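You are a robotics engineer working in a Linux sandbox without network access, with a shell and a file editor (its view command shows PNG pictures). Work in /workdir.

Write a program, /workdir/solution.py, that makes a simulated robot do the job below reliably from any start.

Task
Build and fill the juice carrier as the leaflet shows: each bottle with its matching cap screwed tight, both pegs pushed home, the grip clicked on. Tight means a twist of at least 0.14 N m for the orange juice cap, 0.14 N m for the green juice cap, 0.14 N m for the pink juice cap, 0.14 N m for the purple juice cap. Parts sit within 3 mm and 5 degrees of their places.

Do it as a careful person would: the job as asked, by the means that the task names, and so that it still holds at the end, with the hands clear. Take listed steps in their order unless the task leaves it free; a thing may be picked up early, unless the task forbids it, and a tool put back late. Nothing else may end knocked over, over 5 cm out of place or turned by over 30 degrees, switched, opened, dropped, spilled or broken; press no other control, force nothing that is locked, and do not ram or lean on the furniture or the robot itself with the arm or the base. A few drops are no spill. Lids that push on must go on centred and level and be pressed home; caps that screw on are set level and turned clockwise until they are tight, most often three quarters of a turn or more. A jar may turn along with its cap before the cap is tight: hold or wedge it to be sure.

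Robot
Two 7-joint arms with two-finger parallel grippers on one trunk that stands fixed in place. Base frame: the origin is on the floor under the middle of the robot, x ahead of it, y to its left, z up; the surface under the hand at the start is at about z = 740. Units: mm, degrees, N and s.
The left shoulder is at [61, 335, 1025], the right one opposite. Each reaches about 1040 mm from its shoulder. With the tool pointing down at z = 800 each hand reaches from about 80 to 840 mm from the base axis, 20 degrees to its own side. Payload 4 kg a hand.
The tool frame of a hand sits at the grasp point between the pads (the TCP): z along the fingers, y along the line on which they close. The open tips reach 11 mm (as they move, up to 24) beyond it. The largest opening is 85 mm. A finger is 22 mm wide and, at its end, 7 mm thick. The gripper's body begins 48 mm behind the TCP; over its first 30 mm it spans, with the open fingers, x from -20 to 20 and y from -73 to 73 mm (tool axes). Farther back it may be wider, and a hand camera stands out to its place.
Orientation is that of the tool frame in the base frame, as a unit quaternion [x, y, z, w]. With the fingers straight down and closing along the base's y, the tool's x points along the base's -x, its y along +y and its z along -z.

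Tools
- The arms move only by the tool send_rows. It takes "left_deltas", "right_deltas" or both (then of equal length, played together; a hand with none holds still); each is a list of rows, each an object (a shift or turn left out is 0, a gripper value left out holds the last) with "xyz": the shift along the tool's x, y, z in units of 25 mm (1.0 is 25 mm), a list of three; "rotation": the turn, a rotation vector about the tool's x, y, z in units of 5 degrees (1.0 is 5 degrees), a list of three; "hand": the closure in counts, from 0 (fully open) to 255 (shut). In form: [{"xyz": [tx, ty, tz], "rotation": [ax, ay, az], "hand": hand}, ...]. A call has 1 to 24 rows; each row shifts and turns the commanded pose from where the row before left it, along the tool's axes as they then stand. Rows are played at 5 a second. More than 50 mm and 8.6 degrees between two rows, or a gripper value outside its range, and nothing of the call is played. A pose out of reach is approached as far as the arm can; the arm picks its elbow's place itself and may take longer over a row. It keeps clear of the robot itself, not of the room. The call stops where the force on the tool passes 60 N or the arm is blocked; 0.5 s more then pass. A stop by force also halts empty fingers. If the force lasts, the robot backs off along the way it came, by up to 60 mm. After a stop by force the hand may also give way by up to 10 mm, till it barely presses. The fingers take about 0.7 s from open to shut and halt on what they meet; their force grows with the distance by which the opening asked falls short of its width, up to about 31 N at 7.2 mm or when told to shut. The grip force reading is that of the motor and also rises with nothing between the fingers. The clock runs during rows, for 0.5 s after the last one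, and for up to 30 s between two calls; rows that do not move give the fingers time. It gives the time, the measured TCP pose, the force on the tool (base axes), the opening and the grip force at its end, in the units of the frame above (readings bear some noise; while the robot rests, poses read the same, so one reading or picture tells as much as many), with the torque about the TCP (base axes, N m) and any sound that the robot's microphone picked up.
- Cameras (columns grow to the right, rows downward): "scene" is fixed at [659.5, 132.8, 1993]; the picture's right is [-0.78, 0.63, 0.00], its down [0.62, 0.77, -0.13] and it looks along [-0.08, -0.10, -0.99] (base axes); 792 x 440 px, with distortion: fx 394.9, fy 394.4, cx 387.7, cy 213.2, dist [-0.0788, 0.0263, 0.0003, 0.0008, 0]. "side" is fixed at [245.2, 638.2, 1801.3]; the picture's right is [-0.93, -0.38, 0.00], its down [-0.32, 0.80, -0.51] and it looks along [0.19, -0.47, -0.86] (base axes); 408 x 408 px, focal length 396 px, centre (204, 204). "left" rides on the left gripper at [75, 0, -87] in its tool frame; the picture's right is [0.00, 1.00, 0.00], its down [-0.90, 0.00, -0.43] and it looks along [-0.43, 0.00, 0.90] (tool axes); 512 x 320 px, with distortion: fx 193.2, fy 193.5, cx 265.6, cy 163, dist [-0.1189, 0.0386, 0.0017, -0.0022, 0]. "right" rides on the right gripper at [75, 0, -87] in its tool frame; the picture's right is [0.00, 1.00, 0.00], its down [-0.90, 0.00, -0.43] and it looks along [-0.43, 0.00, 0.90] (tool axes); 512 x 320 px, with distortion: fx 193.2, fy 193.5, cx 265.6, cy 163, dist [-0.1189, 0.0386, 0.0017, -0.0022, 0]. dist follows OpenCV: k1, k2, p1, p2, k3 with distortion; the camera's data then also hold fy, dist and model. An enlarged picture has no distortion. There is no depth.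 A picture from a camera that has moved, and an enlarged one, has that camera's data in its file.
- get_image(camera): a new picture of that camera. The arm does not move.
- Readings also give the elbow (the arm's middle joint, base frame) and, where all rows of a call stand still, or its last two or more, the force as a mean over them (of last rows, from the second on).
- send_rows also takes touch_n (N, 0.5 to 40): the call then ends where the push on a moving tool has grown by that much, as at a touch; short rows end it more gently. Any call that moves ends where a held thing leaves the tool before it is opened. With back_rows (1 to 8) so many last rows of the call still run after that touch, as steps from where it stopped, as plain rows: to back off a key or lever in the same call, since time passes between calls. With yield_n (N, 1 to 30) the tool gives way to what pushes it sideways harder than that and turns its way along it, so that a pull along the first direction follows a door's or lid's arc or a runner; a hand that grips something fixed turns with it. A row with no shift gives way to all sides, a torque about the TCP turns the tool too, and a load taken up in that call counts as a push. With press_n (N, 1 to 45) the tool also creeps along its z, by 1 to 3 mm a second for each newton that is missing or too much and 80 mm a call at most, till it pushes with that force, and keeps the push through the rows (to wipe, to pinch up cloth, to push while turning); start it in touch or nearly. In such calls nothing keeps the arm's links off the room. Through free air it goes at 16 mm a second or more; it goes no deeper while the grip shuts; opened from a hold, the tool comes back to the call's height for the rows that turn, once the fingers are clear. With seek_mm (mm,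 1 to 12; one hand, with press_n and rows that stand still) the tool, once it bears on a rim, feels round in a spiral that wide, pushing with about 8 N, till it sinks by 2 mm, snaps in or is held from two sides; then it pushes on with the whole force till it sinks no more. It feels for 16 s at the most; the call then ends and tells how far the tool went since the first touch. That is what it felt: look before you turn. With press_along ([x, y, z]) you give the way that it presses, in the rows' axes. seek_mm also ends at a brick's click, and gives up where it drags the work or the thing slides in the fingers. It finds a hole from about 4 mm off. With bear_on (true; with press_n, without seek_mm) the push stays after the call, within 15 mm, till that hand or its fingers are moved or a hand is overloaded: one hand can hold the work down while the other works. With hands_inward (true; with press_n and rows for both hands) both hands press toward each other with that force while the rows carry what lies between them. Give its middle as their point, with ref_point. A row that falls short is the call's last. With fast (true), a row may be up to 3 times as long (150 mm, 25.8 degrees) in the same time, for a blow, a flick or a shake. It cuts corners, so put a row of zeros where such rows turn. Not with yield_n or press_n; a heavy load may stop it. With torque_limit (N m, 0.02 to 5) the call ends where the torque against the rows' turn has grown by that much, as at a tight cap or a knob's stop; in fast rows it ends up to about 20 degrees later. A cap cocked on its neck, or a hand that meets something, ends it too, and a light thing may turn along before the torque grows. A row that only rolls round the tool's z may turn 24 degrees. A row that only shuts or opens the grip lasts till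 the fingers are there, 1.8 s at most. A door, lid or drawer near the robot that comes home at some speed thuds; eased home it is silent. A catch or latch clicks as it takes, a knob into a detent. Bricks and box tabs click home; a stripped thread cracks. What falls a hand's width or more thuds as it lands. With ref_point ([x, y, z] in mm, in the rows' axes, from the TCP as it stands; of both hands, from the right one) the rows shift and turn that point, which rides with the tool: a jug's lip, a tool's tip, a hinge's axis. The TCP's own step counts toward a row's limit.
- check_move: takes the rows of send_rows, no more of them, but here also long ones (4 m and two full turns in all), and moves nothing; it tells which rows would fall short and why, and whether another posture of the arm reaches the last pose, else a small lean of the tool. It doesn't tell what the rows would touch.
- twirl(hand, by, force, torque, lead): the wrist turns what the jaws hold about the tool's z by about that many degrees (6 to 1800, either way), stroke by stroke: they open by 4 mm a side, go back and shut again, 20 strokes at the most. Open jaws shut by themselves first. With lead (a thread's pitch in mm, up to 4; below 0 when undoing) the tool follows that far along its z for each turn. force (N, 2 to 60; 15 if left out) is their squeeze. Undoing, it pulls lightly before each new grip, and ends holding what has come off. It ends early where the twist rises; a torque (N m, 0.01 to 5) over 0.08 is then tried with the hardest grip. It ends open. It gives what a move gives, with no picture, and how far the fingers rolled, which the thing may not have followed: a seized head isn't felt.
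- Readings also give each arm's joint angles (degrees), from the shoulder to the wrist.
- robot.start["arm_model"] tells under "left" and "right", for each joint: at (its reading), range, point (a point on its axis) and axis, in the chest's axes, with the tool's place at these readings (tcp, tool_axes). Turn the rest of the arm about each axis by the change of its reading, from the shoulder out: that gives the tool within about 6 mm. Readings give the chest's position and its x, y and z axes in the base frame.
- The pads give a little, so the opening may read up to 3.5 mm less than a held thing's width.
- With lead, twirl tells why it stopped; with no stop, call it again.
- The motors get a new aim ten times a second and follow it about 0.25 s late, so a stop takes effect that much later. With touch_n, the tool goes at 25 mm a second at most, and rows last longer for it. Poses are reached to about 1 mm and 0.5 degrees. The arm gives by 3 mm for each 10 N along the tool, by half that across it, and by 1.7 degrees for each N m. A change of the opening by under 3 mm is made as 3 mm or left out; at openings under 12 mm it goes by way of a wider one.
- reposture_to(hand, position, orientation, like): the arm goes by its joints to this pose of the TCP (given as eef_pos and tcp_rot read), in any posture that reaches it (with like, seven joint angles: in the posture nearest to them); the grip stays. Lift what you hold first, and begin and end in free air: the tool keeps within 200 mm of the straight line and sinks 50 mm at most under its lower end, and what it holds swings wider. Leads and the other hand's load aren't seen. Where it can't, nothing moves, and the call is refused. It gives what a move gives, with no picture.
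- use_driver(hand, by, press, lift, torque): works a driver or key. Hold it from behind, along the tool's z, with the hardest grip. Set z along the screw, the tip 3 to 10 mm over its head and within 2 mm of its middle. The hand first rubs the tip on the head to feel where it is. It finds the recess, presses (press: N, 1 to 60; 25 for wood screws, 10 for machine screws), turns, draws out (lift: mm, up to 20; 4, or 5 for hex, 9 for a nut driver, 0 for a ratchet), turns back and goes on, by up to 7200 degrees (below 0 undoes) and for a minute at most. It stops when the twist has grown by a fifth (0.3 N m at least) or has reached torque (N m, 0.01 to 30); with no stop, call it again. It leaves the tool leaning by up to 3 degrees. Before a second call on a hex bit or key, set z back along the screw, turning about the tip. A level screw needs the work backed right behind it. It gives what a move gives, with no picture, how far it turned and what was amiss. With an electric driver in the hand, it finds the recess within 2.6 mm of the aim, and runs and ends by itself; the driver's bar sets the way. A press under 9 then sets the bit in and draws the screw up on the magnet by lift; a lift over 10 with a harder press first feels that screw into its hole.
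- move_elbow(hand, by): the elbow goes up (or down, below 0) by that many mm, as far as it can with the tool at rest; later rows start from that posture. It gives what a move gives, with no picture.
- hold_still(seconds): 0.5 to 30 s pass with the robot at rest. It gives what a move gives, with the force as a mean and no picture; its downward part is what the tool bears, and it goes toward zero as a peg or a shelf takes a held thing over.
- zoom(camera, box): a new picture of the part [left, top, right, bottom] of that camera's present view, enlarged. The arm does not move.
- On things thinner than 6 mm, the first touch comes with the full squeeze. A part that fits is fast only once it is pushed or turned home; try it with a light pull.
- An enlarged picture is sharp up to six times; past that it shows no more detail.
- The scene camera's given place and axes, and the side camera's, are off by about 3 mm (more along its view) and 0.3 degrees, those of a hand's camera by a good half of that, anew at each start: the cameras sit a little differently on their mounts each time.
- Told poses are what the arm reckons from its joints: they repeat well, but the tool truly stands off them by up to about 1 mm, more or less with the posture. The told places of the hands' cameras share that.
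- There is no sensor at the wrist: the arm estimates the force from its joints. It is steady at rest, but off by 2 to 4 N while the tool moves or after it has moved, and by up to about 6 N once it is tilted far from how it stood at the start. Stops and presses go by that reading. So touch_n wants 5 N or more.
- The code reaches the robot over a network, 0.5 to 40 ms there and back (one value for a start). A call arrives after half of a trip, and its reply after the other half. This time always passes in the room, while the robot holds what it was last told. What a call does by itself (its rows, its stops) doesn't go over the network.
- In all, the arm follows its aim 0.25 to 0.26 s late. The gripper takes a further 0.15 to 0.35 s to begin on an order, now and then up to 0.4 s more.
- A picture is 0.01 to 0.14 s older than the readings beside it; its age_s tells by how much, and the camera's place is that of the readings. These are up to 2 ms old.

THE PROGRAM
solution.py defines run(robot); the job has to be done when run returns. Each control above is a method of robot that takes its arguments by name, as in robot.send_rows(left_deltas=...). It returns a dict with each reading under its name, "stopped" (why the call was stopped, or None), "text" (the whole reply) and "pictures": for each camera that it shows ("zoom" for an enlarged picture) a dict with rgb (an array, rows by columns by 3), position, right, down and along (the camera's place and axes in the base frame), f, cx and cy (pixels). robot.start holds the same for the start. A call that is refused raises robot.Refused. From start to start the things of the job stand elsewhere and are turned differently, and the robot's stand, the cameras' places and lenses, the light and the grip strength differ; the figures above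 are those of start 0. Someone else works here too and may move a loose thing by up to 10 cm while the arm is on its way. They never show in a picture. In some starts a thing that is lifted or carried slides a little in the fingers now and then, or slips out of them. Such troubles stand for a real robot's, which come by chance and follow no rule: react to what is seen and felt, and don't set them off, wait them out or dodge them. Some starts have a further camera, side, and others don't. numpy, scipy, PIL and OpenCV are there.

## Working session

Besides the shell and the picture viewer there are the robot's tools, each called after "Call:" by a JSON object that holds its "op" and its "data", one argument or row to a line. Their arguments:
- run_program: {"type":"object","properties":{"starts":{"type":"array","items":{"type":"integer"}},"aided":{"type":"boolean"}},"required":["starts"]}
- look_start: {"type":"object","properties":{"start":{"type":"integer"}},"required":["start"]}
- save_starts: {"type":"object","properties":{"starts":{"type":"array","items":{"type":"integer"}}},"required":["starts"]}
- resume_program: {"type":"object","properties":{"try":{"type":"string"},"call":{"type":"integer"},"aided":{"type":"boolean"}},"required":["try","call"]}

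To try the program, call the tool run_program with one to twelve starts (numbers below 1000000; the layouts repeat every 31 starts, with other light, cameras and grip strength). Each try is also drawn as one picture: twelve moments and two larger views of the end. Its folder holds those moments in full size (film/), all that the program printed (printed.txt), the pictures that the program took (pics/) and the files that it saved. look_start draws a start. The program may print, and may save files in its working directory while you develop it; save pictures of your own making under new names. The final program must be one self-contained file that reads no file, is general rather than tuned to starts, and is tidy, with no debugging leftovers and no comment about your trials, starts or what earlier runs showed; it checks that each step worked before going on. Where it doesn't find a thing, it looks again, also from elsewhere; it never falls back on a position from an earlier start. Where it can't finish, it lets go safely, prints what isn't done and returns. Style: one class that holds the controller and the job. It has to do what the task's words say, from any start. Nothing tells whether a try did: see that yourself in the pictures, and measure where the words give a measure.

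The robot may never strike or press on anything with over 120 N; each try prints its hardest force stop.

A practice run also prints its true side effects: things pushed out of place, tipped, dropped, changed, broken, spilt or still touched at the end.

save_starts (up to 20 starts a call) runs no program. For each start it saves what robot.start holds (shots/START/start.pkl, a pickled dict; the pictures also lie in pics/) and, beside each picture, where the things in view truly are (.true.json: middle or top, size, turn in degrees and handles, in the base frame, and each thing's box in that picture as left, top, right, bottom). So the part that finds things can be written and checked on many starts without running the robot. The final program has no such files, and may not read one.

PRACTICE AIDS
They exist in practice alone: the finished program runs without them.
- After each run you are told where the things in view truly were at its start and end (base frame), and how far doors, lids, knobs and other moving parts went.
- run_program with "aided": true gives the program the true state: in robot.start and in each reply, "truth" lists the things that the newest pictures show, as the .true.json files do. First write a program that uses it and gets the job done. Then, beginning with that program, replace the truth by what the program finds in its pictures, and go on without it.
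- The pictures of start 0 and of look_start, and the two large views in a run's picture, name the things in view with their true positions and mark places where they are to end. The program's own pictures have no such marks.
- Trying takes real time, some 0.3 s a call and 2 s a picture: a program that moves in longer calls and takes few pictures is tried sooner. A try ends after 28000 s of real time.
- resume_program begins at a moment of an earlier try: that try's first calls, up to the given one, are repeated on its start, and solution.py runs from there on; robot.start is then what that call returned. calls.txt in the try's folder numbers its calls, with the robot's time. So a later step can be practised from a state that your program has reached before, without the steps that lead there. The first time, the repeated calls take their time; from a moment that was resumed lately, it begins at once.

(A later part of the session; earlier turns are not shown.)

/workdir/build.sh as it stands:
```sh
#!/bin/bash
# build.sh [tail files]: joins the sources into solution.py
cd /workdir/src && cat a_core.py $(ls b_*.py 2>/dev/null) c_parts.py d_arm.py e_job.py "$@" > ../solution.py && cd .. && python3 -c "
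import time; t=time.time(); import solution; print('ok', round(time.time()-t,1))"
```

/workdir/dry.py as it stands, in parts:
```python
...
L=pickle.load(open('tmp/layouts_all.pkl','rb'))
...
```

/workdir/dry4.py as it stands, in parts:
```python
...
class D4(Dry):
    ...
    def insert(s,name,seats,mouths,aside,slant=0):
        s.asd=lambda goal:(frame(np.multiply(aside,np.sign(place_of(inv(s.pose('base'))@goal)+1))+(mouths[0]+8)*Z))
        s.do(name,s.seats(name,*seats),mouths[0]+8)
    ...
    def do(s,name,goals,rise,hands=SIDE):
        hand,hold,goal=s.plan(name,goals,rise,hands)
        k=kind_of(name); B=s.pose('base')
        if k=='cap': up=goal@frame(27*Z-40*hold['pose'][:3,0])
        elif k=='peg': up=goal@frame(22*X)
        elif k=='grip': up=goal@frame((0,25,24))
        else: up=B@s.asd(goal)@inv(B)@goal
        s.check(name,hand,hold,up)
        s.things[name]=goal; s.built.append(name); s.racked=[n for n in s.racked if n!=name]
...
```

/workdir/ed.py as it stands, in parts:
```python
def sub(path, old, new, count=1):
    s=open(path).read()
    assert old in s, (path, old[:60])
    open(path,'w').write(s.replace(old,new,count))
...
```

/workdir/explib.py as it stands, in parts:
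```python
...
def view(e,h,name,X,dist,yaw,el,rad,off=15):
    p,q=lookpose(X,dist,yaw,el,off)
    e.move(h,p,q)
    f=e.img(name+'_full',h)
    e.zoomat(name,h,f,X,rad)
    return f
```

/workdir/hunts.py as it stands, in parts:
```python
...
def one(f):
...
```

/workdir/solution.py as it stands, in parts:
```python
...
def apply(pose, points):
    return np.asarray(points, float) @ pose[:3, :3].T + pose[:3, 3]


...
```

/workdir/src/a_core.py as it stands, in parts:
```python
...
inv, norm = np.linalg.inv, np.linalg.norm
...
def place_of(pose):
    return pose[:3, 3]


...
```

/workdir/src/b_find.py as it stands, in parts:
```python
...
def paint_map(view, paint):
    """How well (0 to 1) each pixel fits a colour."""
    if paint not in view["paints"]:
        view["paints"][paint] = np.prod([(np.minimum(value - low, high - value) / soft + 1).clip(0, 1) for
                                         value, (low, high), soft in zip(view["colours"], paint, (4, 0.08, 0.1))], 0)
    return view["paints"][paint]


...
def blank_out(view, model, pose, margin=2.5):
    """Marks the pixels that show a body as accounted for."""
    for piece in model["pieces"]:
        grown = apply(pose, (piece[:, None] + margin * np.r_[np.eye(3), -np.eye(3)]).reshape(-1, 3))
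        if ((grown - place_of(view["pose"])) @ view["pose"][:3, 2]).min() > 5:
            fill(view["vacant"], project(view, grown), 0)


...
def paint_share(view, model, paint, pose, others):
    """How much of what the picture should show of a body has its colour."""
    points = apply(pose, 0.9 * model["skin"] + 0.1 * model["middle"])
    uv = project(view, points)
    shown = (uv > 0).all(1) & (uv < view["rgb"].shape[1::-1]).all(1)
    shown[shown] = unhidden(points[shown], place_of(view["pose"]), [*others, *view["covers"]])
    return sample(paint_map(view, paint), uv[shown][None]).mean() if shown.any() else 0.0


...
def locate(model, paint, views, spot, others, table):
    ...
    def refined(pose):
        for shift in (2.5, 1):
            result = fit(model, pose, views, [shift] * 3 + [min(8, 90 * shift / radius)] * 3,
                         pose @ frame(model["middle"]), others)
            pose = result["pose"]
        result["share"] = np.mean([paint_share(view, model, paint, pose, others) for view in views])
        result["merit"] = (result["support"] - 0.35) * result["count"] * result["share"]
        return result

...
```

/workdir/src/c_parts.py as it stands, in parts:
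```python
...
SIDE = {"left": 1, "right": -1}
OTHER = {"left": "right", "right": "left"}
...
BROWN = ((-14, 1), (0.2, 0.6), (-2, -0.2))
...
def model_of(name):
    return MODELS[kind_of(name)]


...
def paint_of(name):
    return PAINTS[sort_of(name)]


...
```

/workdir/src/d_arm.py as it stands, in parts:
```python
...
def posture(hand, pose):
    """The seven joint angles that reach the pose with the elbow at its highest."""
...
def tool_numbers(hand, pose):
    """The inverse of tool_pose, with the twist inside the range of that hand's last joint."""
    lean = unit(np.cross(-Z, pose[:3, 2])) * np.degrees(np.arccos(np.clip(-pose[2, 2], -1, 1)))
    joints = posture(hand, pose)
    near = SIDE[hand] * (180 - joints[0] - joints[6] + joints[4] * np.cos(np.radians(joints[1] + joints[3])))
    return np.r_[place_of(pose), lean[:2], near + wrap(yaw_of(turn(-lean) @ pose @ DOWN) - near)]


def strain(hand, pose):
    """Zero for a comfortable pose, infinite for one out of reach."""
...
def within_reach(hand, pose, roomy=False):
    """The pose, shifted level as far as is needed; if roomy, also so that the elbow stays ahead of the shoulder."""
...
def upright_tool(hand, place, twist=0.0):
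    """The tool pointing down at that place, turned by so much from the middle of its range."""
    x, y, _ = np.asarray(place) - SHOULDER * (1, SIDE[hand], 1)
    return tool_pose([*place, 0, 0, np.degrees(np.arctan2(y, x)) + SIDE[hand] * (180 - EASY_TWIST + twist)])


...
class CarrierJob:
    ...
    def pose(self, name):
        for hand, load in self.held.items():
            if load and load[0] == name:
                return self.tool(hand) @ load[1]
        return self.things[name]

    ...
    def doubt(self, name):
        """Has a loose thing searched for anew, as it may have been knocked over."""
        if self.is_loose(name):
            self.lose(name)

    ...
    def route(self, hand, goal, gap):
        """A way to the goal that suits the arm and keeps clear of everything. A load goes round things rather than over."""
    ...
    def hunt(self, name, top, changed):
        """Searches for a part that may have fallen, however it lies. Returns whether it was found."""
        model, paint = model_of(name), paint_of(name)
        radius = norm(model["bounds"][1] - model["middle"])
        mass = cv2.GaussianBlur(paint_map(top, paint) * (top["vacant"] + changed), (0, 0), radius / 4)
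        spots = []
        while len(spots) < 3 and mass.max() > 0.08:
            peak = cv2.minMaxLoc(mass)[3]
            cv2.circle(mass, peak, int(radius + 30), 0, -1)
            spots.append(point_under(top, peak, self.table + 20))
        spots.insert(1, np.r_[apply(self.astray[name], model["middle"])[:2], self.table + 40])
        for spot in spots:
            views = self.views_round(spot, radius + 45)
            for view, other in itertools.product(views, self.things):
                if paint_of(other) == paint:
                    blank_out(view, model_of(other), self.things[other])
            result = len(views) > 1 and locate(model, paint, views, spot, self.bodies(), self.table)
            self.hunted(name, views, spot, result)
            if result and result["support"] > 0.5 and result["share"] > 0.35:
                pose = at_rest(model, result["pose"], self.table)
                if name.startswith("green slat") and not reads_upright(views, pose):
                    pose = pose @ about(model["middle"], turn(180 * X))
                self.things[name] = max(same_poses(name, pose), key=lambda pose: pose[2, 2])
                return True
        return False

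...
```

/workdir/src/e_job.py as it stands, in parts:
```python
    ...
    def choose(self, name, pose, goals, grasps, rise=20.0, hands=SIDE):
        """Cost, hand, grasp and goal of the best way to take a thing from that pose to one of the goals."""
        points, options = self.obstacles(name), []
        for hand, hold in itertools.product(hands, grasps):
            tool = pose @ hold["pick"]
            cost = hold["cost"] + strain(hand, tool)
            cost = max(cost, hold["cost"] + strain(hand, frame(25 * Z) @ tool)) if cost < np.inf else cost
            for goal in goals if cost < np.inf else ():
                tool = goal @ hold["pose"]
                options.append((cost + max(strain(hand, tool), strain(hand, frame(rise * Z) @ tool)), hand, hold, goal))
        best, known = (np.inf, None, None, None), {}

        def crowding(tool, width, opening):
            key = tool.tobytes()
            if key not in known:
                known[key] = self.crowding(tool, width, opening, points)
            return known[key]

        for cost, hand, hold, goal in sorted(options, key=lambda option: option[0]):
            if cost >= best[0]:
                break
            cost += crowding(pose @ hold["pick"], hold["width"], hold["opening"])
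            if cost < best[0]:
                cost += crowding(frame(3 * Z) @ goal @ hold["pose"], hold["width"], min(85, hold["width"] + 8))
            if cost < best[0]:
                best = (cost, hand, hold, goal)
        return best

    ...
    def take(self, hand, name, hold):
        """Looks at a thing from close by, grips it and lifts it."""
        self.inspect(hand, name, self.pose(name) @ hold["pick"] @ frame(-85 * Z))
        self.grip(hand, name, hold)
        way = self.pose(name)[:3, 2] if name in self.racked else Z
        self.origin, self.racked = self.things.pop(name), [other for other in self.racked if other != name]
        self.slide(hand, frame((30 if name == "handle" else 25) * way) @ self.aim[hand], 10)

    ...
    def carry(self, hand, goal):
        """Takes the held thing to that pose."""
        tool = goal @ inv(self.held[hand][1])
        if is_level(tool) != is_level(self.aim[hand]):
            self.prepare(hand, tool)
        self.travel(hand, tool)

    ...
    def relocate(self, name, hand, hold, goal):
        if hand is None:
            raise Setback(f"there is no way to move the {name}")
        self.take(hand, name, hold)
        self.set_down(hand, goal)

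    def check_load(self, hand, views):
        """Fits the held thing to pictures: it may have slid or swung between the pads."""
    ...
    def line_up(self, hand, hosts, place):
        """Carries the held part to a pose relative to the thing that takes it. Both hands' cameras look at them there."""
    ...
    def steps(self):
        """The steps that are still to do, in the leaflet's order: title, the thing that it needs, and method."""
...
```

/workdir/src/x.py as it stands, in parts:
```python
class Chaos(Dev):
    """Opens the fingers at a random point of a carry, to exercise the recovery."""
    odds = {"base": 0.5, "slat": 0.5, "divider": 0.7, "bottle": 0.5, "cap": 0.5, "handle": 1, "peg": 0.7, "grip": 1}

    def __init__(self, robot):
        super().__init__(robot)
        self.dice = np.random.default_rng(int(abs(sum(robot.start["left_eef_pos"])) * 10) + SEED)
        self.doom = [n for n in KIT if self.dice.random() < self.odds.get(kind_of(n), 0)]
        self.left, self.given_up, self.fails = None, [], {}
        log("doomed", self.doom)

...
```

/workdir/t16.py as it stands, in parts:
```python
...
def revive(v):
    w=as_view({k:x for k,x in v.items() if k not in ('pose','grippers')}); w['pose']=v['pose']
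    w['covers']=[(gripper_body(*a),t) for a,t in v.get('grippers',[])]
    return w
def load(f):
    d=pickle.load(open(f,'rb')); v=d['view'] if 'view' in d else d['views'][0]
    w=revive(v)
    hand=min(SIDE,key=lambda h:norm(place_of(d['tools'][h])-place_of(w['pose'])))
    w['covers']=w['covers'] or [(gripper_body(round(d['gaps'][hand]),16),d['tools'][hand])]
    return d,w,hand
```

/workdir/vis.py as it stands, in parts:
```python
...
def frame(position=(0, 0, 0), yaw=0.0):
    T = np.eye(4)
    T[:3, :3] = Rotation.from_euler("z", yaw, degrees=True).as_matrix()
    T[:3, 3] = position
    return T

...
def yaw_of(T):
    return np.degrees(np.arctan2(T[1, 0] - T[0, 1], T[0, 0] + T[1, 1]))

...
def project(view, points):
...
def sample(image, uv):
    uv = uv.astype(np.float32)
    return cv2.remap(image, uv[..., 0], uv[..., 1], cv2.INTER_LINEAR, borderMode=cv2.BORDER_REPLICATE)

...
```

```bash
cd /workdir; cat > tmp/t.py <<'EOF'
import sys; sys.path.insert(0,'/workdir')
import dry4
from dry4 import *
class D5(D4):
    def check(s,name,hand,hold,up):
        if not (sys.argv[2] in name and hand[0]==sys.argv[3]): return
        o=OTHER[hand]; s.gaps={hand:hold['width'],o:85}
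        s.aim={h:upright_tool(h,(260,730*SIDE[h],1000)) for h in SIDE}
        s.aim[hand]=frame(25*Z)@s.pose(name)@hold['pick']
        s.held[hand]=(name,inv(hold['pose'])); old=s.things.pop(name)
        rt=s.route(hand,up@hold['pose'],hold['width'])
        print(name,'base',place_of(s.pose('base')).round(),yaw_of(s.pose('base')).round(),'rack',place_of(s.pose('rack')).round())
        for p in rt[::2]: print(tool_numbers(hand,p).round(),posture(hand,p).round(),round(strain(hand,p),1))
        s.held[hand]=None; s.things[name]=old; s.aim={h:np.eye(4) for h in SIDE}
j=D5(L[int(sys.argv[1])]); j.notes=[]
for _,name,step in j.steps():
    if name in j.things: step(name)
EOF
python3 tmp/t.py 1 peg r;python3 tmp/t.py 6 peg r; python3 tmp/t.py 2 handle l
```

```text
peg 2 base [440. -20. 740.] 86.0 rack [749. 241. 740.]
[423. 113. 819. -12. -16. -38.] [62. 51.  0. 74. 23. 61. 68.] 0.0
[413. 120. 819. -13. -14. -44.] [62. 52.  0. 71. 21. 64. 63.] 0.0
[392. 136. 819. -15. -10. -56.] [63. 54.  0. 66. 17. 70. 54.] 0.0
[371. 151. 819. -17.  -7. -67.] [65. 57.  0. 59. 14. 76. 44.] 0.0
[351. 166. 804. -18.  -3. -79.] [66. 61.  0. 53. 11. 81. 33.] 0.0
[330. 181. 789. -20.   0. -90.] [67. 66.  0. 45.  8. 87. 22.] 0.0
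[330. 181. 789. -20.   0. -90.] [67. 66.  0. 45.  8. 87. 22.] 0.0
peg 2 base [440. -20. 740.] 86.0 rack [749. 241. 740.]
[ 330.  162.  824.   28.   -0. -270.] [ 53.  38.   0. 107. -55.  20. -93.] 0.5
[ 322.  128.  824.   28.   -0. -270.] [ 51.  36.   0. 113. -64.  19. -82.] 0.4
[ 315.   95.  854.   28.   -0. -271.] [ 48.  30.   0. 117. -59.  21. -85.] 0.2
[ 311.   31.  854.   28.   -1. -271.] [ 42.  26.   0. 126. -69.  21. -70.] 0.1
[ 324.  -26.  884.   28.   -1. -272.] [ 32.  19.   0. 129. -57.  27. -74.] 0.0
[ 357.  -77.  929.   28.   -1. -273.] [ 21.  13.   0. 124. -43.  39. -81.] 0.0
[ 391.  -97.  974.   28.   -2. -273.] [ 16.  12.   0. 116. -36.  49. -86.] 0.1
[ 431. -145.  974.   28.   -2. -274.] [  7.  15.   0. 111. -35.  54. -80.] 0.0
[ 431. -145.  936.   28.   -2. -274.] [  7.  18.   0. 115. -38.  48. -75.] 0.0
[ 431. -145.  859.   28.   -2. -274.] [  7.  28.   0. 120. -49.  37. -60.] 0.0
[ 431. -145.  821.   28.   -2. -274.] [  7.  33.   0. 122. -57.  33. -50.] 0.0
peg 1 base [440.  -0. 740.] 86.0 rack [680. 174. 740.]
[443. 293. 794.  14. -24.  30.] [ 65.  58.   0.  68.  29.  34. 124.] 0.3
[456. 283. 794.  14. -24.  23.] [ 63.  57.   0.  69.  27.  33. 119.] 0.2
[480. 262. 809.  15. -23.   8.] [ 60.  55.   0.  71.  23.  32. 111.] 0.0
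[503. 242. 824.  16. -22.  -6.] [ 56.  53.   0.  72.  17.  31. 104.] 0.0
[525. 221. 824.  16. -21. -21.] [53. 52.  0. 73. 13. 30. 97.] 0.0
[545. 201. 839.  17. -19. -35.] [49. 51.  0. 73.  7. 31. 90.] 0.0
[563. 180. 839.  18. -18. -50.] [46. 50.  0. 73.  2. 31. 83.] 0.0
[578. 160. 839.  18. -17. -64.] [43. 50.  0. 74. -3. 31. 75.] 0.0
[590. 139. 839.  19. -16. -79.] [40. 50.  0. 75. -7. 31. 67.] 0.0
[598. 119. 839.  20. -15. -93.] [ 38.  49.   0.  76. -12.  32.  58.] 0.0
[ 603.   99.  839.   20.  -14. -108.] [ 35.  49.   0.  77. -16.  32.  49.] 0.0
[ 605.   79.  839.   21.  -13. -122.] [ 33.  48.   0.  79. -20.  32.  40.] 0.0
[ 602.   59.  839.   22.  -12. -136.] [ 30.  47.   0.  81. -23.  33.  31.] 0.0
[ 596.   39.  839.   22.  -11. -151.] [ 28.  46.   0.  84. -27.  33.  21.] 0.0
[ 586.   20.  839.   23.  -10. -165.] [ 26.  44.   0.  87. -30.  33.  12.] 0.0
[ 573.    0.  839.   24.   -9. -180.] [ 24.  42.   0.  91. -34.  33.   2.] 0.0
[ 557.  -19.  869.   24.   -8. -194.] [ 23.  38.   0.  94. -34.  36. -11.] 0.0
[ 543.  -34.  906.   25.   -7. -205.] [ 21.  33.   0.  95. -32.  41. -24.] 0.0
[ 528.  -48.  944.   25.   -6. -216.] [ 20.  28.   0.  95. -31.  46. -36.] 0.0
[ 506.  -68.  944.   26.   -5. -231.] [ 18.  26.   0. 100. -33.  46. -47.] 0.0
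[ 488.  -82.  966.   26.   -4. -241.] [ 16.  22.   0. 101. -32.  49. -57.] 0.0
[ 469.  -97.  989.   27.   -4. -252.] [ 14.  18.   0. 102. -32.  53. -68.] 0.0
[ 444. -116.  989.   28.   -2. -267.] [ 12.  15.   0. 107. -33.  54. -79.] 0.0
[ 431. -125.  989.   28.   -2. -274.] [ 10.  14.   0. 109. -34.  55. -85.] 0.1
[ 431. -125.  905.   28.   -2. -274.] [ 10.  22.   0. 117. -43.  42. -72.] 0.0
[ 431. -125.  821.   28.   -2. -274.] [ 10.  33.   0. 121. -58.  32. -52.] 0.0
handle base [400.  -0. 740.] 86.0 rack [660. 336. 740.]
[686. 339. 967.  10. -89.  97.] [  6.  53.   0. 130. -12. -93.  89.] 0.0
[667. 317. 967.   9. -89.  96.] [  9.  53.   0. 133. -15. -96.  88.] 0.2
[630. 275. 967.   7. -89.  95.] [  18.   53.    0.  138.  -23. -101.   85.] 1.8
[595. 231. 967.   5. -90.  93.] [  28.   54.    0.  142.  -33. -103.   82.] 3.9
[566. 181. 967.   3. -90.  92.] [  40.   54.    0.  142.  -43. -101.   79.] 3.8
[527. 136. 967.   1. -90.  91.] [ 52.  54.   0. 142. -54. -99.  77.] 3.7
[ 508.  112. 1012.   -0.  -90.   90.] [ 58.  44.   0. 142. -58. -93.  85.] 3.7
[ 4.830e+02  1.000e+02  1.072e+03 -1.000e+00 -9.000e+01  8.900e+01] [ 64.  31.   0. 142. -64. -86.  97.] 3.7
[ 442.   64. 1072.   -3.  -90.   88.] [ 75.  32.   0. 139. -73. -87.  99.] 3.8
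[ 405.   22. 1072.   -5.  -90.   87.] [ 83.  33.   0. 135. -80. -88. 103.] 5.6
[ 3.860e+02  1.000e+00  1.072e+03 -6.000e+00 -9.000e+01  8.600e+01] [ 87.  34.   0. 132. -83. -88. 105.] 7.6
[ 3.860e+02  1.000e+00  1.061e+03 -6.000e+00 -9.000e+01  8.600e+01] [ 87.  35.   0. 132. -83. -88. 103.] 7.6
```

```bash
cd /workdir; cat > tmp/e1.py <<'EOF'
import sys; sys.path.insert(0,'/workdir')
from ed import *
J='src/e_job.py'
sub(J,'''            cost = hold["cost"] + strain(hand, tool)
            cost = max(cost, hold["cost"] + strain(hand, frame(25 * Z) @ tool)) if cost < np.inf else cost
''','''            cost = strain(hand, tool)
            if cost < np.inf:
                ready = within_reach(hand, tool @ frame(-85 * Z))
                cost = hold["cost"] + max(cost, strain(hand, frame(25 * Z) @ tool), min(20, strain(hand, ready)) / 2)
''')
sub(J,'''        self.take(hand, name, hold)
        for _ in range(3):
            self.line_up(hand, ["base"], seat @ frame(32 * X))''','''        self.take(hand, name, hold)
        self.carry(hand, self.pose("base") @ seat @ frame((100, 0, 15)))
        for _ in range(3):
            self.line_up(hand, ["base"], seat @ frame(32 * X))''')
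EOF
python3 tmp/e1.py && ./build.sh dev.py x.py && sed -i "s/elif k=='peg': up=goal@frame(22\*X)/elif k=='peg': up=goal@frame((90,0,15))/" dry4.py && OMP_NUM_THREADS=1 OPENBLAS_NUM_THREADS=1 timeout 400 python3 dry4.py | sed -E 's/ n[0-9]+ [0-9.]+s//g; s/peg [12]\([lr]\) carry [01]\/[01] z[0-9]{2};//g; s/grip\([lr]\) carry [01]\/[01] z2[0-9]+//'; timeout 170 python3 hunts.py 034_start0
```

```text
ok 0.6
0 19s   peg 2(r) carry 0/0 z100; 
1 20s    peg 2(r) carry 1/0 z100; 
2 19s handle(r) carry 8/8 z157;    
3 19s handle(r) carry 6/6 z157;  peg 1(r) carry 2/2 z67;  
4 16s handle(r) carry 8/8 z157;    
5 18s peg 1(l) carry 5/5 z67; peg 2(l) carry 3/3 z30;  
6 24s    
7 15s    
8 18s green cap(r) carry 0/0 z160;  peg 1(r) carry 0/0 z111;   
9 20s peg 1(l) carry 2/2 z67;   
10 19s  peg 2(r) carry 2/2 z106; 
11 20s handle(r) carry 8/8 z157;    
12 23s   
13 22s    peg 2(r) carry 1/1 z110; 
14 21s     
15 19s handle(r) carry 8/8 z157;  peg 1(l) in inf/3 carry 0/0 z67;   
16 21s   peg 2(r) carry 3/0 z95; 
17 20s    
18 16s    
034_start0/f023.pkl      green slat 1   off   18 sup 0.77/ 642 col 0.92 err   1.2 up [-0.    1.    0.01] 5s
034_start0/f030.pkl      pink cap       off    7 sup 0.61/ 358 col 0.82 err   0.5 up [ 0. -0. -1.] 4s
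034_start0/f038.pkl      pink bottle    off   36 sup 0.78/ 523 col 0.79 err   0.9 up [-0.01  1.    0.  ] 5s
034_start0/f044.pkl      plain slat 1   off    9 sup 0.85/ 615 col 0.99 err   0.7 up [-0.   -0.01 -1.  ] 6s
034_start0/f048.pkl      grip           off   -1 sup 0.89/ 409 col 0.85 err  -1.0 up [-0.    0.01  1.  ] 6s
034_start0/f053.pkl      divider        off   16 sup 0.82/ 785 col 0.99 err   1.1 up [ 0.   -1.   -0.01] 6s
034_start0/f060.pkl      peg 1          off    8  3s
034_start0/f064.pkl      green cap      off  225 sup 0.64/ 358 col 0.97 err 225.4 up [-0. -0. -1.] 4s
```

```bash
cd /workdir; cat t16.py; cat > tmp/t.py <<'EOF'
import sys; sys.path.insert(0,'/workdir')
import solution
from hunts import *
orig=solution.can_lie
def loud(model,pose,others,table):
    r=orig(model,pose,others,table); p=apply(pose,model['skin'])
    print('  ',apply(pose,model['middle']).round(1),pose[2,:3].round(2),'low',(p[:,2].min()-table).round(1),r); return r
solution.can_lie=loud
of=solution.fit
print(one(sys.argv[1]))
d=pickle.load(open(sys.argv[1],'rb')); print([t for t in d['truth'] if 'peg' in t['name']], d['spot'])
cv2.imwrite('tmp/v.jpg',np.hstack([cv2.resize(v['rgb'],(512,320)) for v in d['views']])[:,:,::-1])
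EOF
python3 tmp/t.py runs/034_start0/f060.pkl; cp tmp/v.jpg tmp/v1.jpg; python3 tmp/t.py runs/035_start2/f186.pkl; python3 -c "
import cv2,numpy as np; cv2.imwrite('tmp/v.jpg',np.vstack([cv2.imread('tmp/v1.jpg'),cv2.imread('tmp/v.jpg')]))"
```

```text
import pickle,glob,numpy as np,cv2,geo
from solution import *
import solution as S
np.set_printoptions(precision=2,suppress=True,linewidth=200)
def revive(v):
    w=as_view({k:x for k,x in v.items() if k not in ('pose','grippers')}); w['pose']=v['pose']
    w['covers']=[(gripper_body(*a),t) for a,t in v.get('grippers',[])]
    return w
def load(f):
    d=pickle.load(open(f,'rb')); v=d['view'] if 'view' in d else d['views'][0]
    w=revive(v)
    hand=min(SIDE,key=lambda h:norm(place_of(d['tools'][h])-place_of(w['pose'])))
    w['covers']=w['covers'] or [(gripper_body(round(d['gaps'][hand]),16),d['tools'][hand])]
    return d,w,hand
   [511.6 465.5 856.6] [0.26 0.93 0.25] low 107.6 False
   [527.3 459.8 859. ] [0.79 0.21 0.58] low 102.8 False
   [525.  461.3 862. ] [0.95 0.2  0.25] low 103.4 False
   [530.6 457.  817.2] [ 0.75  0.62 -0.22] low 61.4 False
   [521.6 461.  811.4] [0.25 0.61 0.75] low 61.1 False
   [523.6 459.4 811.3] [ 0.19  0.79 -0.59] low 61.1 False
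   [524.1 458.2 816.3] [ 0.62  0.75 -0.23] low 62.9 False
   [523.9 458.7 816.2] [0.6  0.25 0.76] low 63.2 False
   [525.3 458.3 818.8] [ 0.73 -0.13  0.67] low 63.4 False
   [522.6 458.4 812.7] [ 0.39  0.72 -0.58] low 63.3 False
   [527.  459.7 810.2] [-0.54 -0.84  0.02] low 53.2 False
   [521.9 458.8 813.5] [ 0.42 -0.8   0.42] low 63.0 False
   [525.8 456.5 818. ] [ 0.77 -0.33  0.54] low 62.0 False
   [531.1 458.7 813. ] [0.53 0.63 0.56] low 61.1 False
   [511.6 465.5 856.6] [ 0.26  0.25 -0.93] low 108.0 False
   [511.6 465.5 856.6] [ 0.26 -0.93 -0.25] low 107.6 False
   [511.6 465.5 856.6] [ 0.26 -0.25  0.93] low 108.0 False
   [511.6 465.5 856.6] [-0.26 -0.93  0.25] low 103.4 False
034_start0/f060.pkl      peg 1          off    8  2s
[{'name': 'locking peg', 'centre': [543.0, 522.0, 748.0], 'size': [38.0, 16.0, 16.0], 'yaw': 134.0, 'tilt': 90, 'foot_top_z': [740.0, 756.0]}, {'name': 'locking peg', 'centre': [511.0, 270.0, 748.0], 'size': [38.0, 16.0, 16.0], 'yaw': -5.0, 'tilt': 0, 'foot_top_z': [740.0, 756.0]}] [535.55 524.23 760.  ]
   [531.6 322.  757.2] [-0.02  0.98 -0.18] low 7.6 False
   [535.8 302.1 759.7] [ 0.22  0.16 -0.96] low 11.5 True
   [535.  323.8 762.3] [ 0.33 -0.42 -0.84] low 12.8 True
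   [559.5 336.3 762.6] [0.17 0.98 0.13] low 14.1 True
   [562.6 308.8 760.7] [ 0.06 -1.   -0.01] low 12.9 False
   [563.1 314.8 762.6] [ 0.15 -0.99 -0.  ] low 15.0 True
   [559.4 334.5 762.3] [ 0.05  0.89 -0.45] low 11.8 True
   [549.7 316.4 769.5] [ 0.07 -0.48 -0.87] low 18.9 True
   [549.  309.3 760.4] [ 0.51  0.74 -0.43] low 8.8 True
   [551.5 313.1 758.8] [ 0.23 -0.89  0.39] low 10.1 True
   [556.9 317.8 763.8] [ 0.09 -0.1  -0.99] low 15.4 True
   [560.8 336.3 763.7] [ 0.14  0.02 -0.99] low 16.0 True
   [548.1 312.5 758.8] [ 0.36  0.84 -0.39] low 9.9 True
   [545.8 315.3 764.9] [ 0.06 -0.93 -0.36] low 14.8 True
   [549.1 308.8 760.5] [ 0.51 -0.45 -0.73] low 9.1 True
   [549.1 308.7 760.5] [ 0.51 -0.73  0.45] low 8.7 True
   [549.2 308.8 760.6] [0.51 0.45 0.74] low 8.9 True
   [552.7 310.5 760.1] [-0.45 -0.79 -0.41] low 1.9 False
035_start2/f186.pkl      peg 1          off   11 sup 0.52/ 305 col 0.96 err  56.6 up [ 0.51 -0.45 -0.73] 5s
[{'name': 'locking peg', 'centre': [567.0, 226.0, 748.0], 'size': [38.0, 16.0, 16.0], 'yaw': -170.0, 'tilt': 0, 'foot_top_z': [740.0, 756.0]}, {'name': 'locking peg', 'centre': [494.0, 306.0, 748.0], 'size': [38.0, 16.0, 16.0], 'yaw': -67.0, 'tilt': 180, 'foot_top_z': [740.0, 756.0]}] [499.65 295.99 760.  ]
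```

View /workdir/tmp/v.jpg

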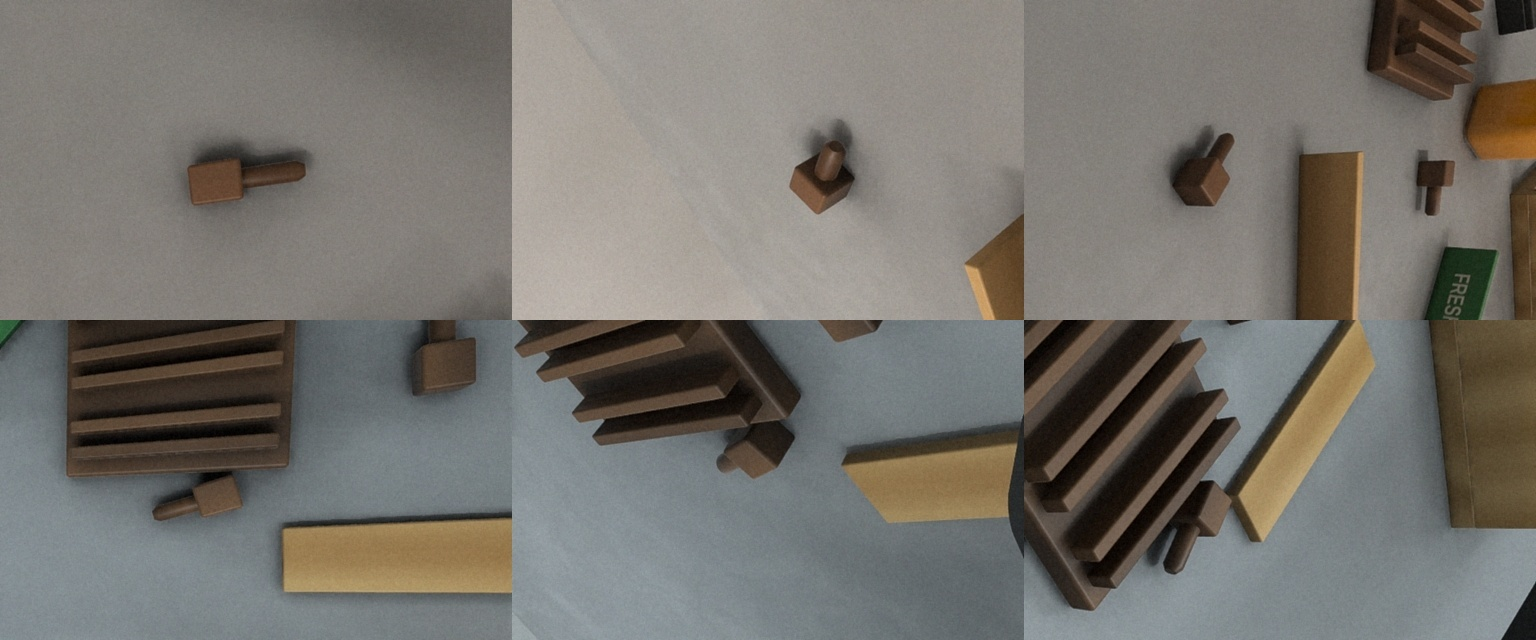

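```bash
cd /workdir; cat > tmp/t.py <<'EOF'
import sys; sys.path.insert(0,'/workdir')
from hunts import *
rows=[]
for f,c in (('runs/034_start0/f060.pkl',(550,515,750)),('runs/035_start2/f186.pkl',(498,297,750))):
    d=pickle.load(open(f,'rb')); views=[revive(v) for v in d['views']]; ims=[]
    for v in views:
        for o,p in d['things'].items():
            if paint_of(o)==BROWN: blank_out(v,model_of(o),p)
        m=paint_map(v,BROWN); u=project(v,np.array(c,float)).astype(int)
        print([np.percentile(k[u[1]-12:u[1]+12,u[0]-12:u[0]+12],(10,50,90)).round(2) for k in v['colours']],v['rgb'].shape)
        ims.append(cv2.resize((255*np.dstack([m,m*v['vacant'],1-v['vacant']])).astype(np.uint8),(512,320)))
    rows.append(np.hstack(ims)); print(place_of(d['things']['rack']),yaw_of(d['things']['rack']))
cv2.imwrite('tmp/v.jpg',np.vstack(rows))
EOF
python3 tmp/t.py
```

```text
[array([-30.61,  -5.68,  -2.85]), array([0.02, 0.33, 0.4 ]), array([-0.63, -0.54, -0.39])] (320, 512, 3)
[array([-9.21, -5.19, -1.99]), array([0.15, 0.32, 0.4 ]), array([-0.79, -0.52, -0.34])] (320, 512, 3)
[array([-45.65,  -5.27,  -0.2 ]), array([0.01, 0.25, 0.37]), array([-0.77, -0.55, -0.05])] (320, 512, 3)
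[736.63 278.33 739.85] -101.12851322200196
[array([-3.78, -2.23, -0.96]), array([0.42, 0.45, 0.48]), array([-0.32, -0.28, -0.24])] (320, 512, 3)
[array([-5.22, -3.13, -0.96]), array([0.32, 0.37, 0.43]), array([-0.77, -0.39, -0.29])] (320, 512, 3)
[array([-9.18, -5.02, -2.55]), array([0.29, 0.34, 0.38]), array([-1.08, -0.51, -0.19])] (320, 512, 3)
[666.78 338.42 739.8 ] -84.1070799660241
```

View /workdir/tmp/v.jpg

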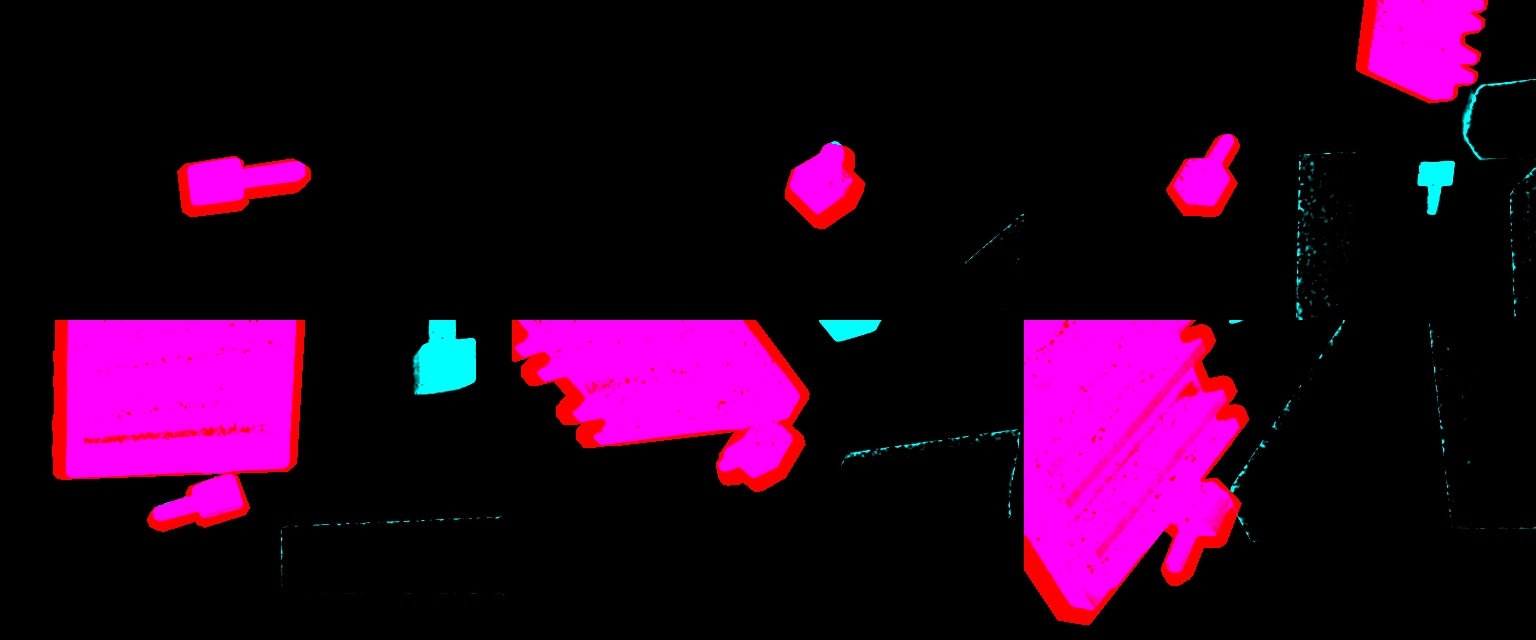

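```bash
cd /workdir; cat > tmp/e1.py <<'EOF'
import sys; sys.path.insert(0,'/workdir')
from ed import *
B='src/b_find.py'; A='src/d_arm.py'
sub(B,'''    """How much of what the picture should show of a body has its colour."""''','''    """How much of what the picture should show of a body has its colour. Pixels that are accounted for count less."""''')
sub(B,'''    return sample(paint_map(view, paint), uv[shown][None]).mean() if shown.any() else 0.0''','''    return sample(paint_map(view, paint) * (0.3 + 0.7 * view["vacant"]), uv[shown][None]).mean() if shown.any() else 0.0''')
sub(B,'''        result["merit"] = (result["support"] - 0.35) * result["count"] * result["share"]''','''        result["merit"] = (result["support"] - 0.35) * result["share"] * result["count"]''')
sub(A,'''            if result and result["support"] > 0.5 and result["share"] > 0.35:''','''            if result and result["merit"] > 0.11 * max(result["count"], 80):''')
sub('src/x.py','''odds = {"base": 0.5, "slat": 0.5, "divider": 0.7, "bottle": 0.5, "cap": 0.5, "handle": 1, "peg": 0.7, "grip": 1}''','''odds = {"base": 0.3, "slat": 0.3, "divider": 0.5, "bottle": 0.3, "cap": 0.3, "handle": 0, "peg": 0.5, "grip": 0.7}''')
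EOF
python3 tmp/e1.py && ./build.sh dev.py x.py && timeout 400 python3 hunts.py 035
```

```text
ok 0.7
035_start2/f022.pkl      plain slat 1   off    4 sup 0.85/ 616 col 1.00 err   0.8 up [ 0.    1.   -0.01] 6s
035_start2/f025.pkl      green slat 1   off   16 sup 0.87/ 598 col 0.87 err   0.9 up [0.   1.   0.01] 5s
035_start2/f026.pkl      plain slat 1   off    4 sup 0.86/ 611 col 1.00 err   0.9 up [ 0.   -1.    0.01] 6s
035_start2/f032.pkl      plain slat 1   off    4 sup 0.86/ 624 col 1.00 err   0.6 up [ 0.    1.   -0.01] 6s
035_start2/f048.pkl      green slat 1   off   14 sup 0.88/ 600 col 0.87 err   0.8 up [ 0.    1.   -0.01] 5s
035_start2/f054.pkl      green slat 1   off   15 sup 0.87/ 605 col 0.87 err   0.9 up [-0.    1.    0.02] 5s
035_start2/f057.pkl      green slat 1   off    9 sup 0.76/ 615 col 0.88 err   1.2 up [0.   1.   0.01] 5s
035_start2/f082.pkl      purple bottle  off   40 sup 0.65/ 528 col 0.72 err   1.4 up [-0.  1. -0.] 6s
035_start2/f083.pkl      purple bottle  off   66 sup 0.59/ 564 col 0.69 err   0.5 up [ 1.   -0.01 -0.01] 5s
035_start2/f104.pkl      orange bottle  off   31 sup 0.61/ 566 col 0.79 err   1.6 up [1.   0.01 0.  ] 6s
035_start2/f105.pkl      orange bottle  off   55 sup 0.63/ 494 col 0.80 err   1.5 up [ 1.    0.01 -0.  ] 6s
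035_start2/f106.pkl      orange bottle  off  244  6s
035_start2/f107.pkl      orange bottle  off   88 sup 0.71/ 483 col 0.68 err   1.6 up [-1.   -0.01  0.01] 6s
035_start2/f110.pkl      orange bottle  off   31 sup 0.63/ 566 col 0.80 err   1.3 up [-1.    0.02  0.01] 5s
035_start2/f111.pkl      orange bottle  off   32 sup 0.58/ 516 col 0.81 err   1.6 up [ 1.    0.02 -0.  ] 5s
035_start2/f134.pkl      purple cap     off   -1 sup 0.71/ 213 col 1.00 err  -1.0 up [-0.    0.01  1.  ] 4s
035_start2/f144.pkl      pink cap       off    6 sup 0.75/ 358 col 0.80 err   0.9 up [-0.01  0.02 -1.  ] 4s
035_start2/f158.pkl      orange cap     off    3 sup 0.76/ 213 col 0.99 err   0.9 up [ 0. -0.  1.] 4s
035_start2/f186.pkl      peg 1          off   11 sup 0.52/ 305 col 0.29 err  56.6 up [ 0.51 -0.45 -0.73] 4s
035_start2/f187.pkl      peg 1          off   75  4s
035_start2/f190.pkl      peg 2          off    6 sup 0.95/ 261 col 0.97 err   0.6 up [-0.01  0.02 -1.  ] 5s
035_start2/f191.pkl      peg 1          off    6 sup 0.79/ 295 col 0.17 err   0.7 up [ 0.  1. -0.] 5s
035_start4/f020.pkl      plain slat 1   off    6 sup 0.95/ 537 col 0.99 err   1.1 up [-0.    0.02  1.  ] 5s
035_start4/f039.pkl      green slat 1   off   12 sup 0.80/ 614 col 0.84 err   1.5 up [-0.   -0.02  1.  ] 5s
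035_start4/f042.pkl      green slat 1   off   12 sup 0.76/ 583 col 0.83 err   1.0 up [-0.   -0.03  1.  ] 5s
035_start4/f053.pkl      green slat 2   off   40 sup 0.84/ 579 col 0.85 err   1.0 up [ 0.02 -1.    0.09] 6s
035_start4/f056.pkl      green slat 2   off   40 sup 0.67/ 711 col 0.85 err   1.1 up [ 0.29 -0.92  0.26] 6s
035_start4/f057.pkl      green slat 2   off   17 sup 0.73/ 575 col 0.86 err   0.8 up [ 0.29  0.94 -0.19] 6s
035_start4/f059.pkl      green slat 2   off   43 sup 0.66/ 711 col 0.86 err   1.1 up [-0.29  0.93  0.23] 6s
035_start4/f094.pkl      pink bottle    off    2 sup 0.74/ 523 col 0.68 err   1.0 up [-0.   -0.01  1.  ] 6s
035_start4/f108.pkl      orange bottle  off    2 sup 0.60/ 503 col 0.70 err   1.4 up [-0. -0.  1.] 6s
035_start4/f127.pkl      purple cap     off   -1 sup 0.70/ 214 col 0.98 err  -1.0 up [-0.03  0.01  1.  ] 4s
035_start4/f137.pkl      pink cap       off    7 sup 0.62/ 358 col 0.86 err   0.4 up [-0.03 -0.01 -1.  ] 5s
035_start4/f142.pkl      pink cap       off    7 sup 0.73/ 358 col 0.72 err   1.3 up [-0.01 -0.   -1.  ] 4s
035_start4/f160.pkl      orange cap     off   16  3s
035_start4/f162.pkl      orange cap     off   16  3s
035_start4/f164.pkl      orange cap     off   16  3s
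035_start4/f168.pkl      green cap      off    3 sup 0.62/ 214 col 1.00 err   0.8 up [0.01 0.02 1.  ] 5s
035_start4/f189.pkl      handle         off   93 sup 0.50/ 314 col 0.87 err   8.0 up [0.05 0.   1.  ] 5s
035_start4/f190.pkl      handle         off    2  6s
035_start4/f194.pkl      handle         off   32  5s
035_start4/f195.pkl      handle         off   34 sup 0.84/1019 col 0.96 err  79.6 up [ 0.01 -0.98  0.21] 6s
035_start4/f200.pkl      handle         off   19 sup 0.86/1090 col 0.97 err   0.8 up [-0.   -0.98  0.2 ] 6s
```

Call:
{"op": "run_program", "data": {
  "starts": [1,3],
  "aided": true
}}

```text
start 1: the program ran to its end; ended at 2215 s after 1077 calls; force stops 0; side effects: none; picture: runs/036_start1/film.png
truly, at the start (base frame, mm): carrier base middle [597.0, 28.0, 779.0], turned 74.0 degrees; plain slat middle [644.0, 234.0, 767.0], turned -89.0 degrees; green slat middle [609.0, 234.0, 767.0], turned -89.0 degrees; plain slat middle [714.0, 235.0, 767.0], turned -89.0 degrees; green slat middle [679.0, 234.0, 767.0], turned -89.0 degrees; cross divider middle [749.0, 235.0, 782.0], turned -89.0 degrees; handle board middle [789.0, 235.0, 844.0], turned -89.0 degrees; locking peg middle [419.0, 110.0, 748.0], turned -38.0 degrees; locking peg middle [637.0, 333.0, 748.0], turned 8.0 degrees; mango juice bottle middle [723.0, -161.0, 799.0], turned -4.0 degrees; lime juice bottle middle [616.0, -385.0, 799.0], turned -167.0 degrees; guava juice bottle middle [545.0, -147.0, 799.0], turned -101.0 degrees; grape juice bottle middle [762.0, -29.0, 799.0], turned 178.0 degrees; orange juice cap middle [642.0, -294.0, 747.0], turned -58.0 degrees; green juice cap middle [804.0, -162.0, 747.0], turned 47.0 degrees; pink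 juice cap middle [636.0, -207.0, 747.0], turned 29.0 degrees
truly, at the end (base frame, mm): carrier base middle [459.0, -19.0, 779.0], turned 75.0 degrees; plain slat middle [398.0, -3.0, 767.0], turned -105.0 degrees; green slat middle [398.0, -3.0, 797.0], turned 75.0 degrees; plain slat middle [519.0, -35.0, 767.0], turned -105.0 degrees; green slat middle [519.0, -35.0, 797.0], turned -105.0 degrees; cross divider middle [459.0, -19.0, 782.0], turned -15.0 degrees; handle board middle [459.0, -19.0, 844.0], turned -105.0 degrees; locking peg middle [440.0, -87.0, 800.0], turned -106.0 degrees; locking peg middle [477.0, 49.0, 800.0], turned 76.0 degrees; mango juice bottle middle [483.0, -58.0, 811.0], turned -17.0 degrees; lime juice bottle middle [709.0, -52.0, 764.0], turned 59.0 degrees; guava juice bottle middle [434.0, 21.0, 811.0], turned -107.0 degrees; grape juice bottle middle [418.0, -41.0, 811.0], turned 164.0 degrees; orange juice cap middle [483.0, -58.0, 865.0], turned -118.0 degrees; green juice cap middle [804.0, -162.0, 747.0], turned 47.0 degrees; pink juice cap middle [434.0, 21.0, 865.0], turned -83.0 degrees
/workdir/runs/036_start1
green slat 1: the green slat 1 slipped out of the fingers
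green slat 1: the green slat 1 slipped out of the fingers
divider: the divider slipped out of the fingers
orange bottle: the orange bottle slipped out of the fingers
green bottle: the green bottle slipped out of the fingers
green bottle: there was no room to grip the green bottle
green bottle: there was no room to grip the green bottle
green bottle: there was no room to grip the green bottle
pink cap: the fingers missed the pink cap
pink cap: the pink cap slipped out of the fingers
orange cap: the orange cap slipped out of the fingers
peg 2: the peg 2 slipped out of the fingers
grip: the grip slipped out of the fingers
grip: the grip slipped out of the fingers
The carrier is built and filled.

start 3: the program ran to its end; ended at 1480 s after 668 calls; force stops 0; side effects: none; picture: runs/036_start3/film.png
truly, at the start (base frame, mm): carrier base middle [641.0, 122.0, 779.0], turned 173.0 degrees; plain slat middle [626.0, 298.0, 767.0], turned -82.0 degrees; green slat middle [591.0, 293.0, 767.0], turned -82.0 degrees; plain slat middle [695.0, 308.0, 767.0], turned -82.0 degrees; green slat middle [660.0, 303.0, 767.0], turned -82.0 degrees; cross divider middle [730.0, 313.0, 782.0], turned -82.0 degrees; handle board middle [769.0, 319.0, 844.0], turned -82.0 degrees; locking peg middle [539.0, 465.0, 748.0], turned 62.0 degrees; locking peg middle [616.0, 415.0, 748.0], turned -18.0 degrees; mango juice bottle middle [558.0, -50.0, 799.0], turned 87.0 degrees; lime juice bottle middle [778.0, 121.0, 799.0], turned -115.0 degrees; guava juice bottle middle [623.0, -233.0, 799.0], turned -162.0 degrees; grape juice bottle middle [555.0, -134.0, 799.0], turned 77.0 degrees; orange juice cap middle [736.0, -71.0, 747.0], turned -88.0 degrees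; green juice cap middle [418.0, -35.0, 747.0], turned 57.0 degrees; pink juice cap middle [725.0, -280.0, 747.0], turned -73.0 degrees
truly, at the end (base frame, mm): carrier base middle [537.0, 25.0, 779.0], turned -88.0 degrees; plain slat middle [600.0, 28.0, 767.0], turned 92.0 degrees; green slat middle [600.0, 28.0, 797.0], turned -88.0 degrees; plain slat middle [474.0, 22.0, 767.0], turned -88.0 degrees; green slat middle [474.0, 23.0, 797.0], turned -88.0 degrees; cross divider middle [537.0, 25.0, 782.0], turned 2.0 degrees; handle board middle [537.0, 25.0, 844.0], turned -88.0 degrees; locking peg middle [539.0, 465.0, 748.0], turned 62.0 degrees; locking peg middle [616.0, 415.0, 748.0], turned -18.0 degrees; mango juice bottle middle [502.0, 57.0, 811.0], turned 92.0 degrees; lime juice bottle middle [507.0, -7.0, 811.0], turned -179.0 degrees; guava juice bottle middle [572.0, -5.0, 811.0], turned -179.0 degrees; grape juice bottle middle [570.0, 60.0, 811.0], turned 92.0 degrees; orange juice cap middle [502.0, 57.0, 865.0], turned -56.0 degrees; green juice cap middle [507.0, -7.0, 865.0], turned 58.0 degrees; pink juice cap middle [572.0, -5.0, 865.0], turned -42.0 degrees
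/workdir/runs/036_start3
placing the base: the base slipped out of the fingers
plain slat 1: the plain slat 1 slipped out of the fingers
plain slat 1: there was no room to grip the plain slat 1
plain slat 1: the plain slat 1 slipped out of the fingers
peg 1: it found no way there; nothing moved
peg 1: it found no way there; nothing moved
peg 1: it found no way there; nothing moved
peg 1: it found no way there; nothing moved
grip: it found no way there; nothing moved
grip: it found no way there; nothing moved
grip: it found no way there; nothing moved
grip: it found no way there; nothing moved
clearing the hands: it found no way there; nothing moved
The carrier is built and filled.
```

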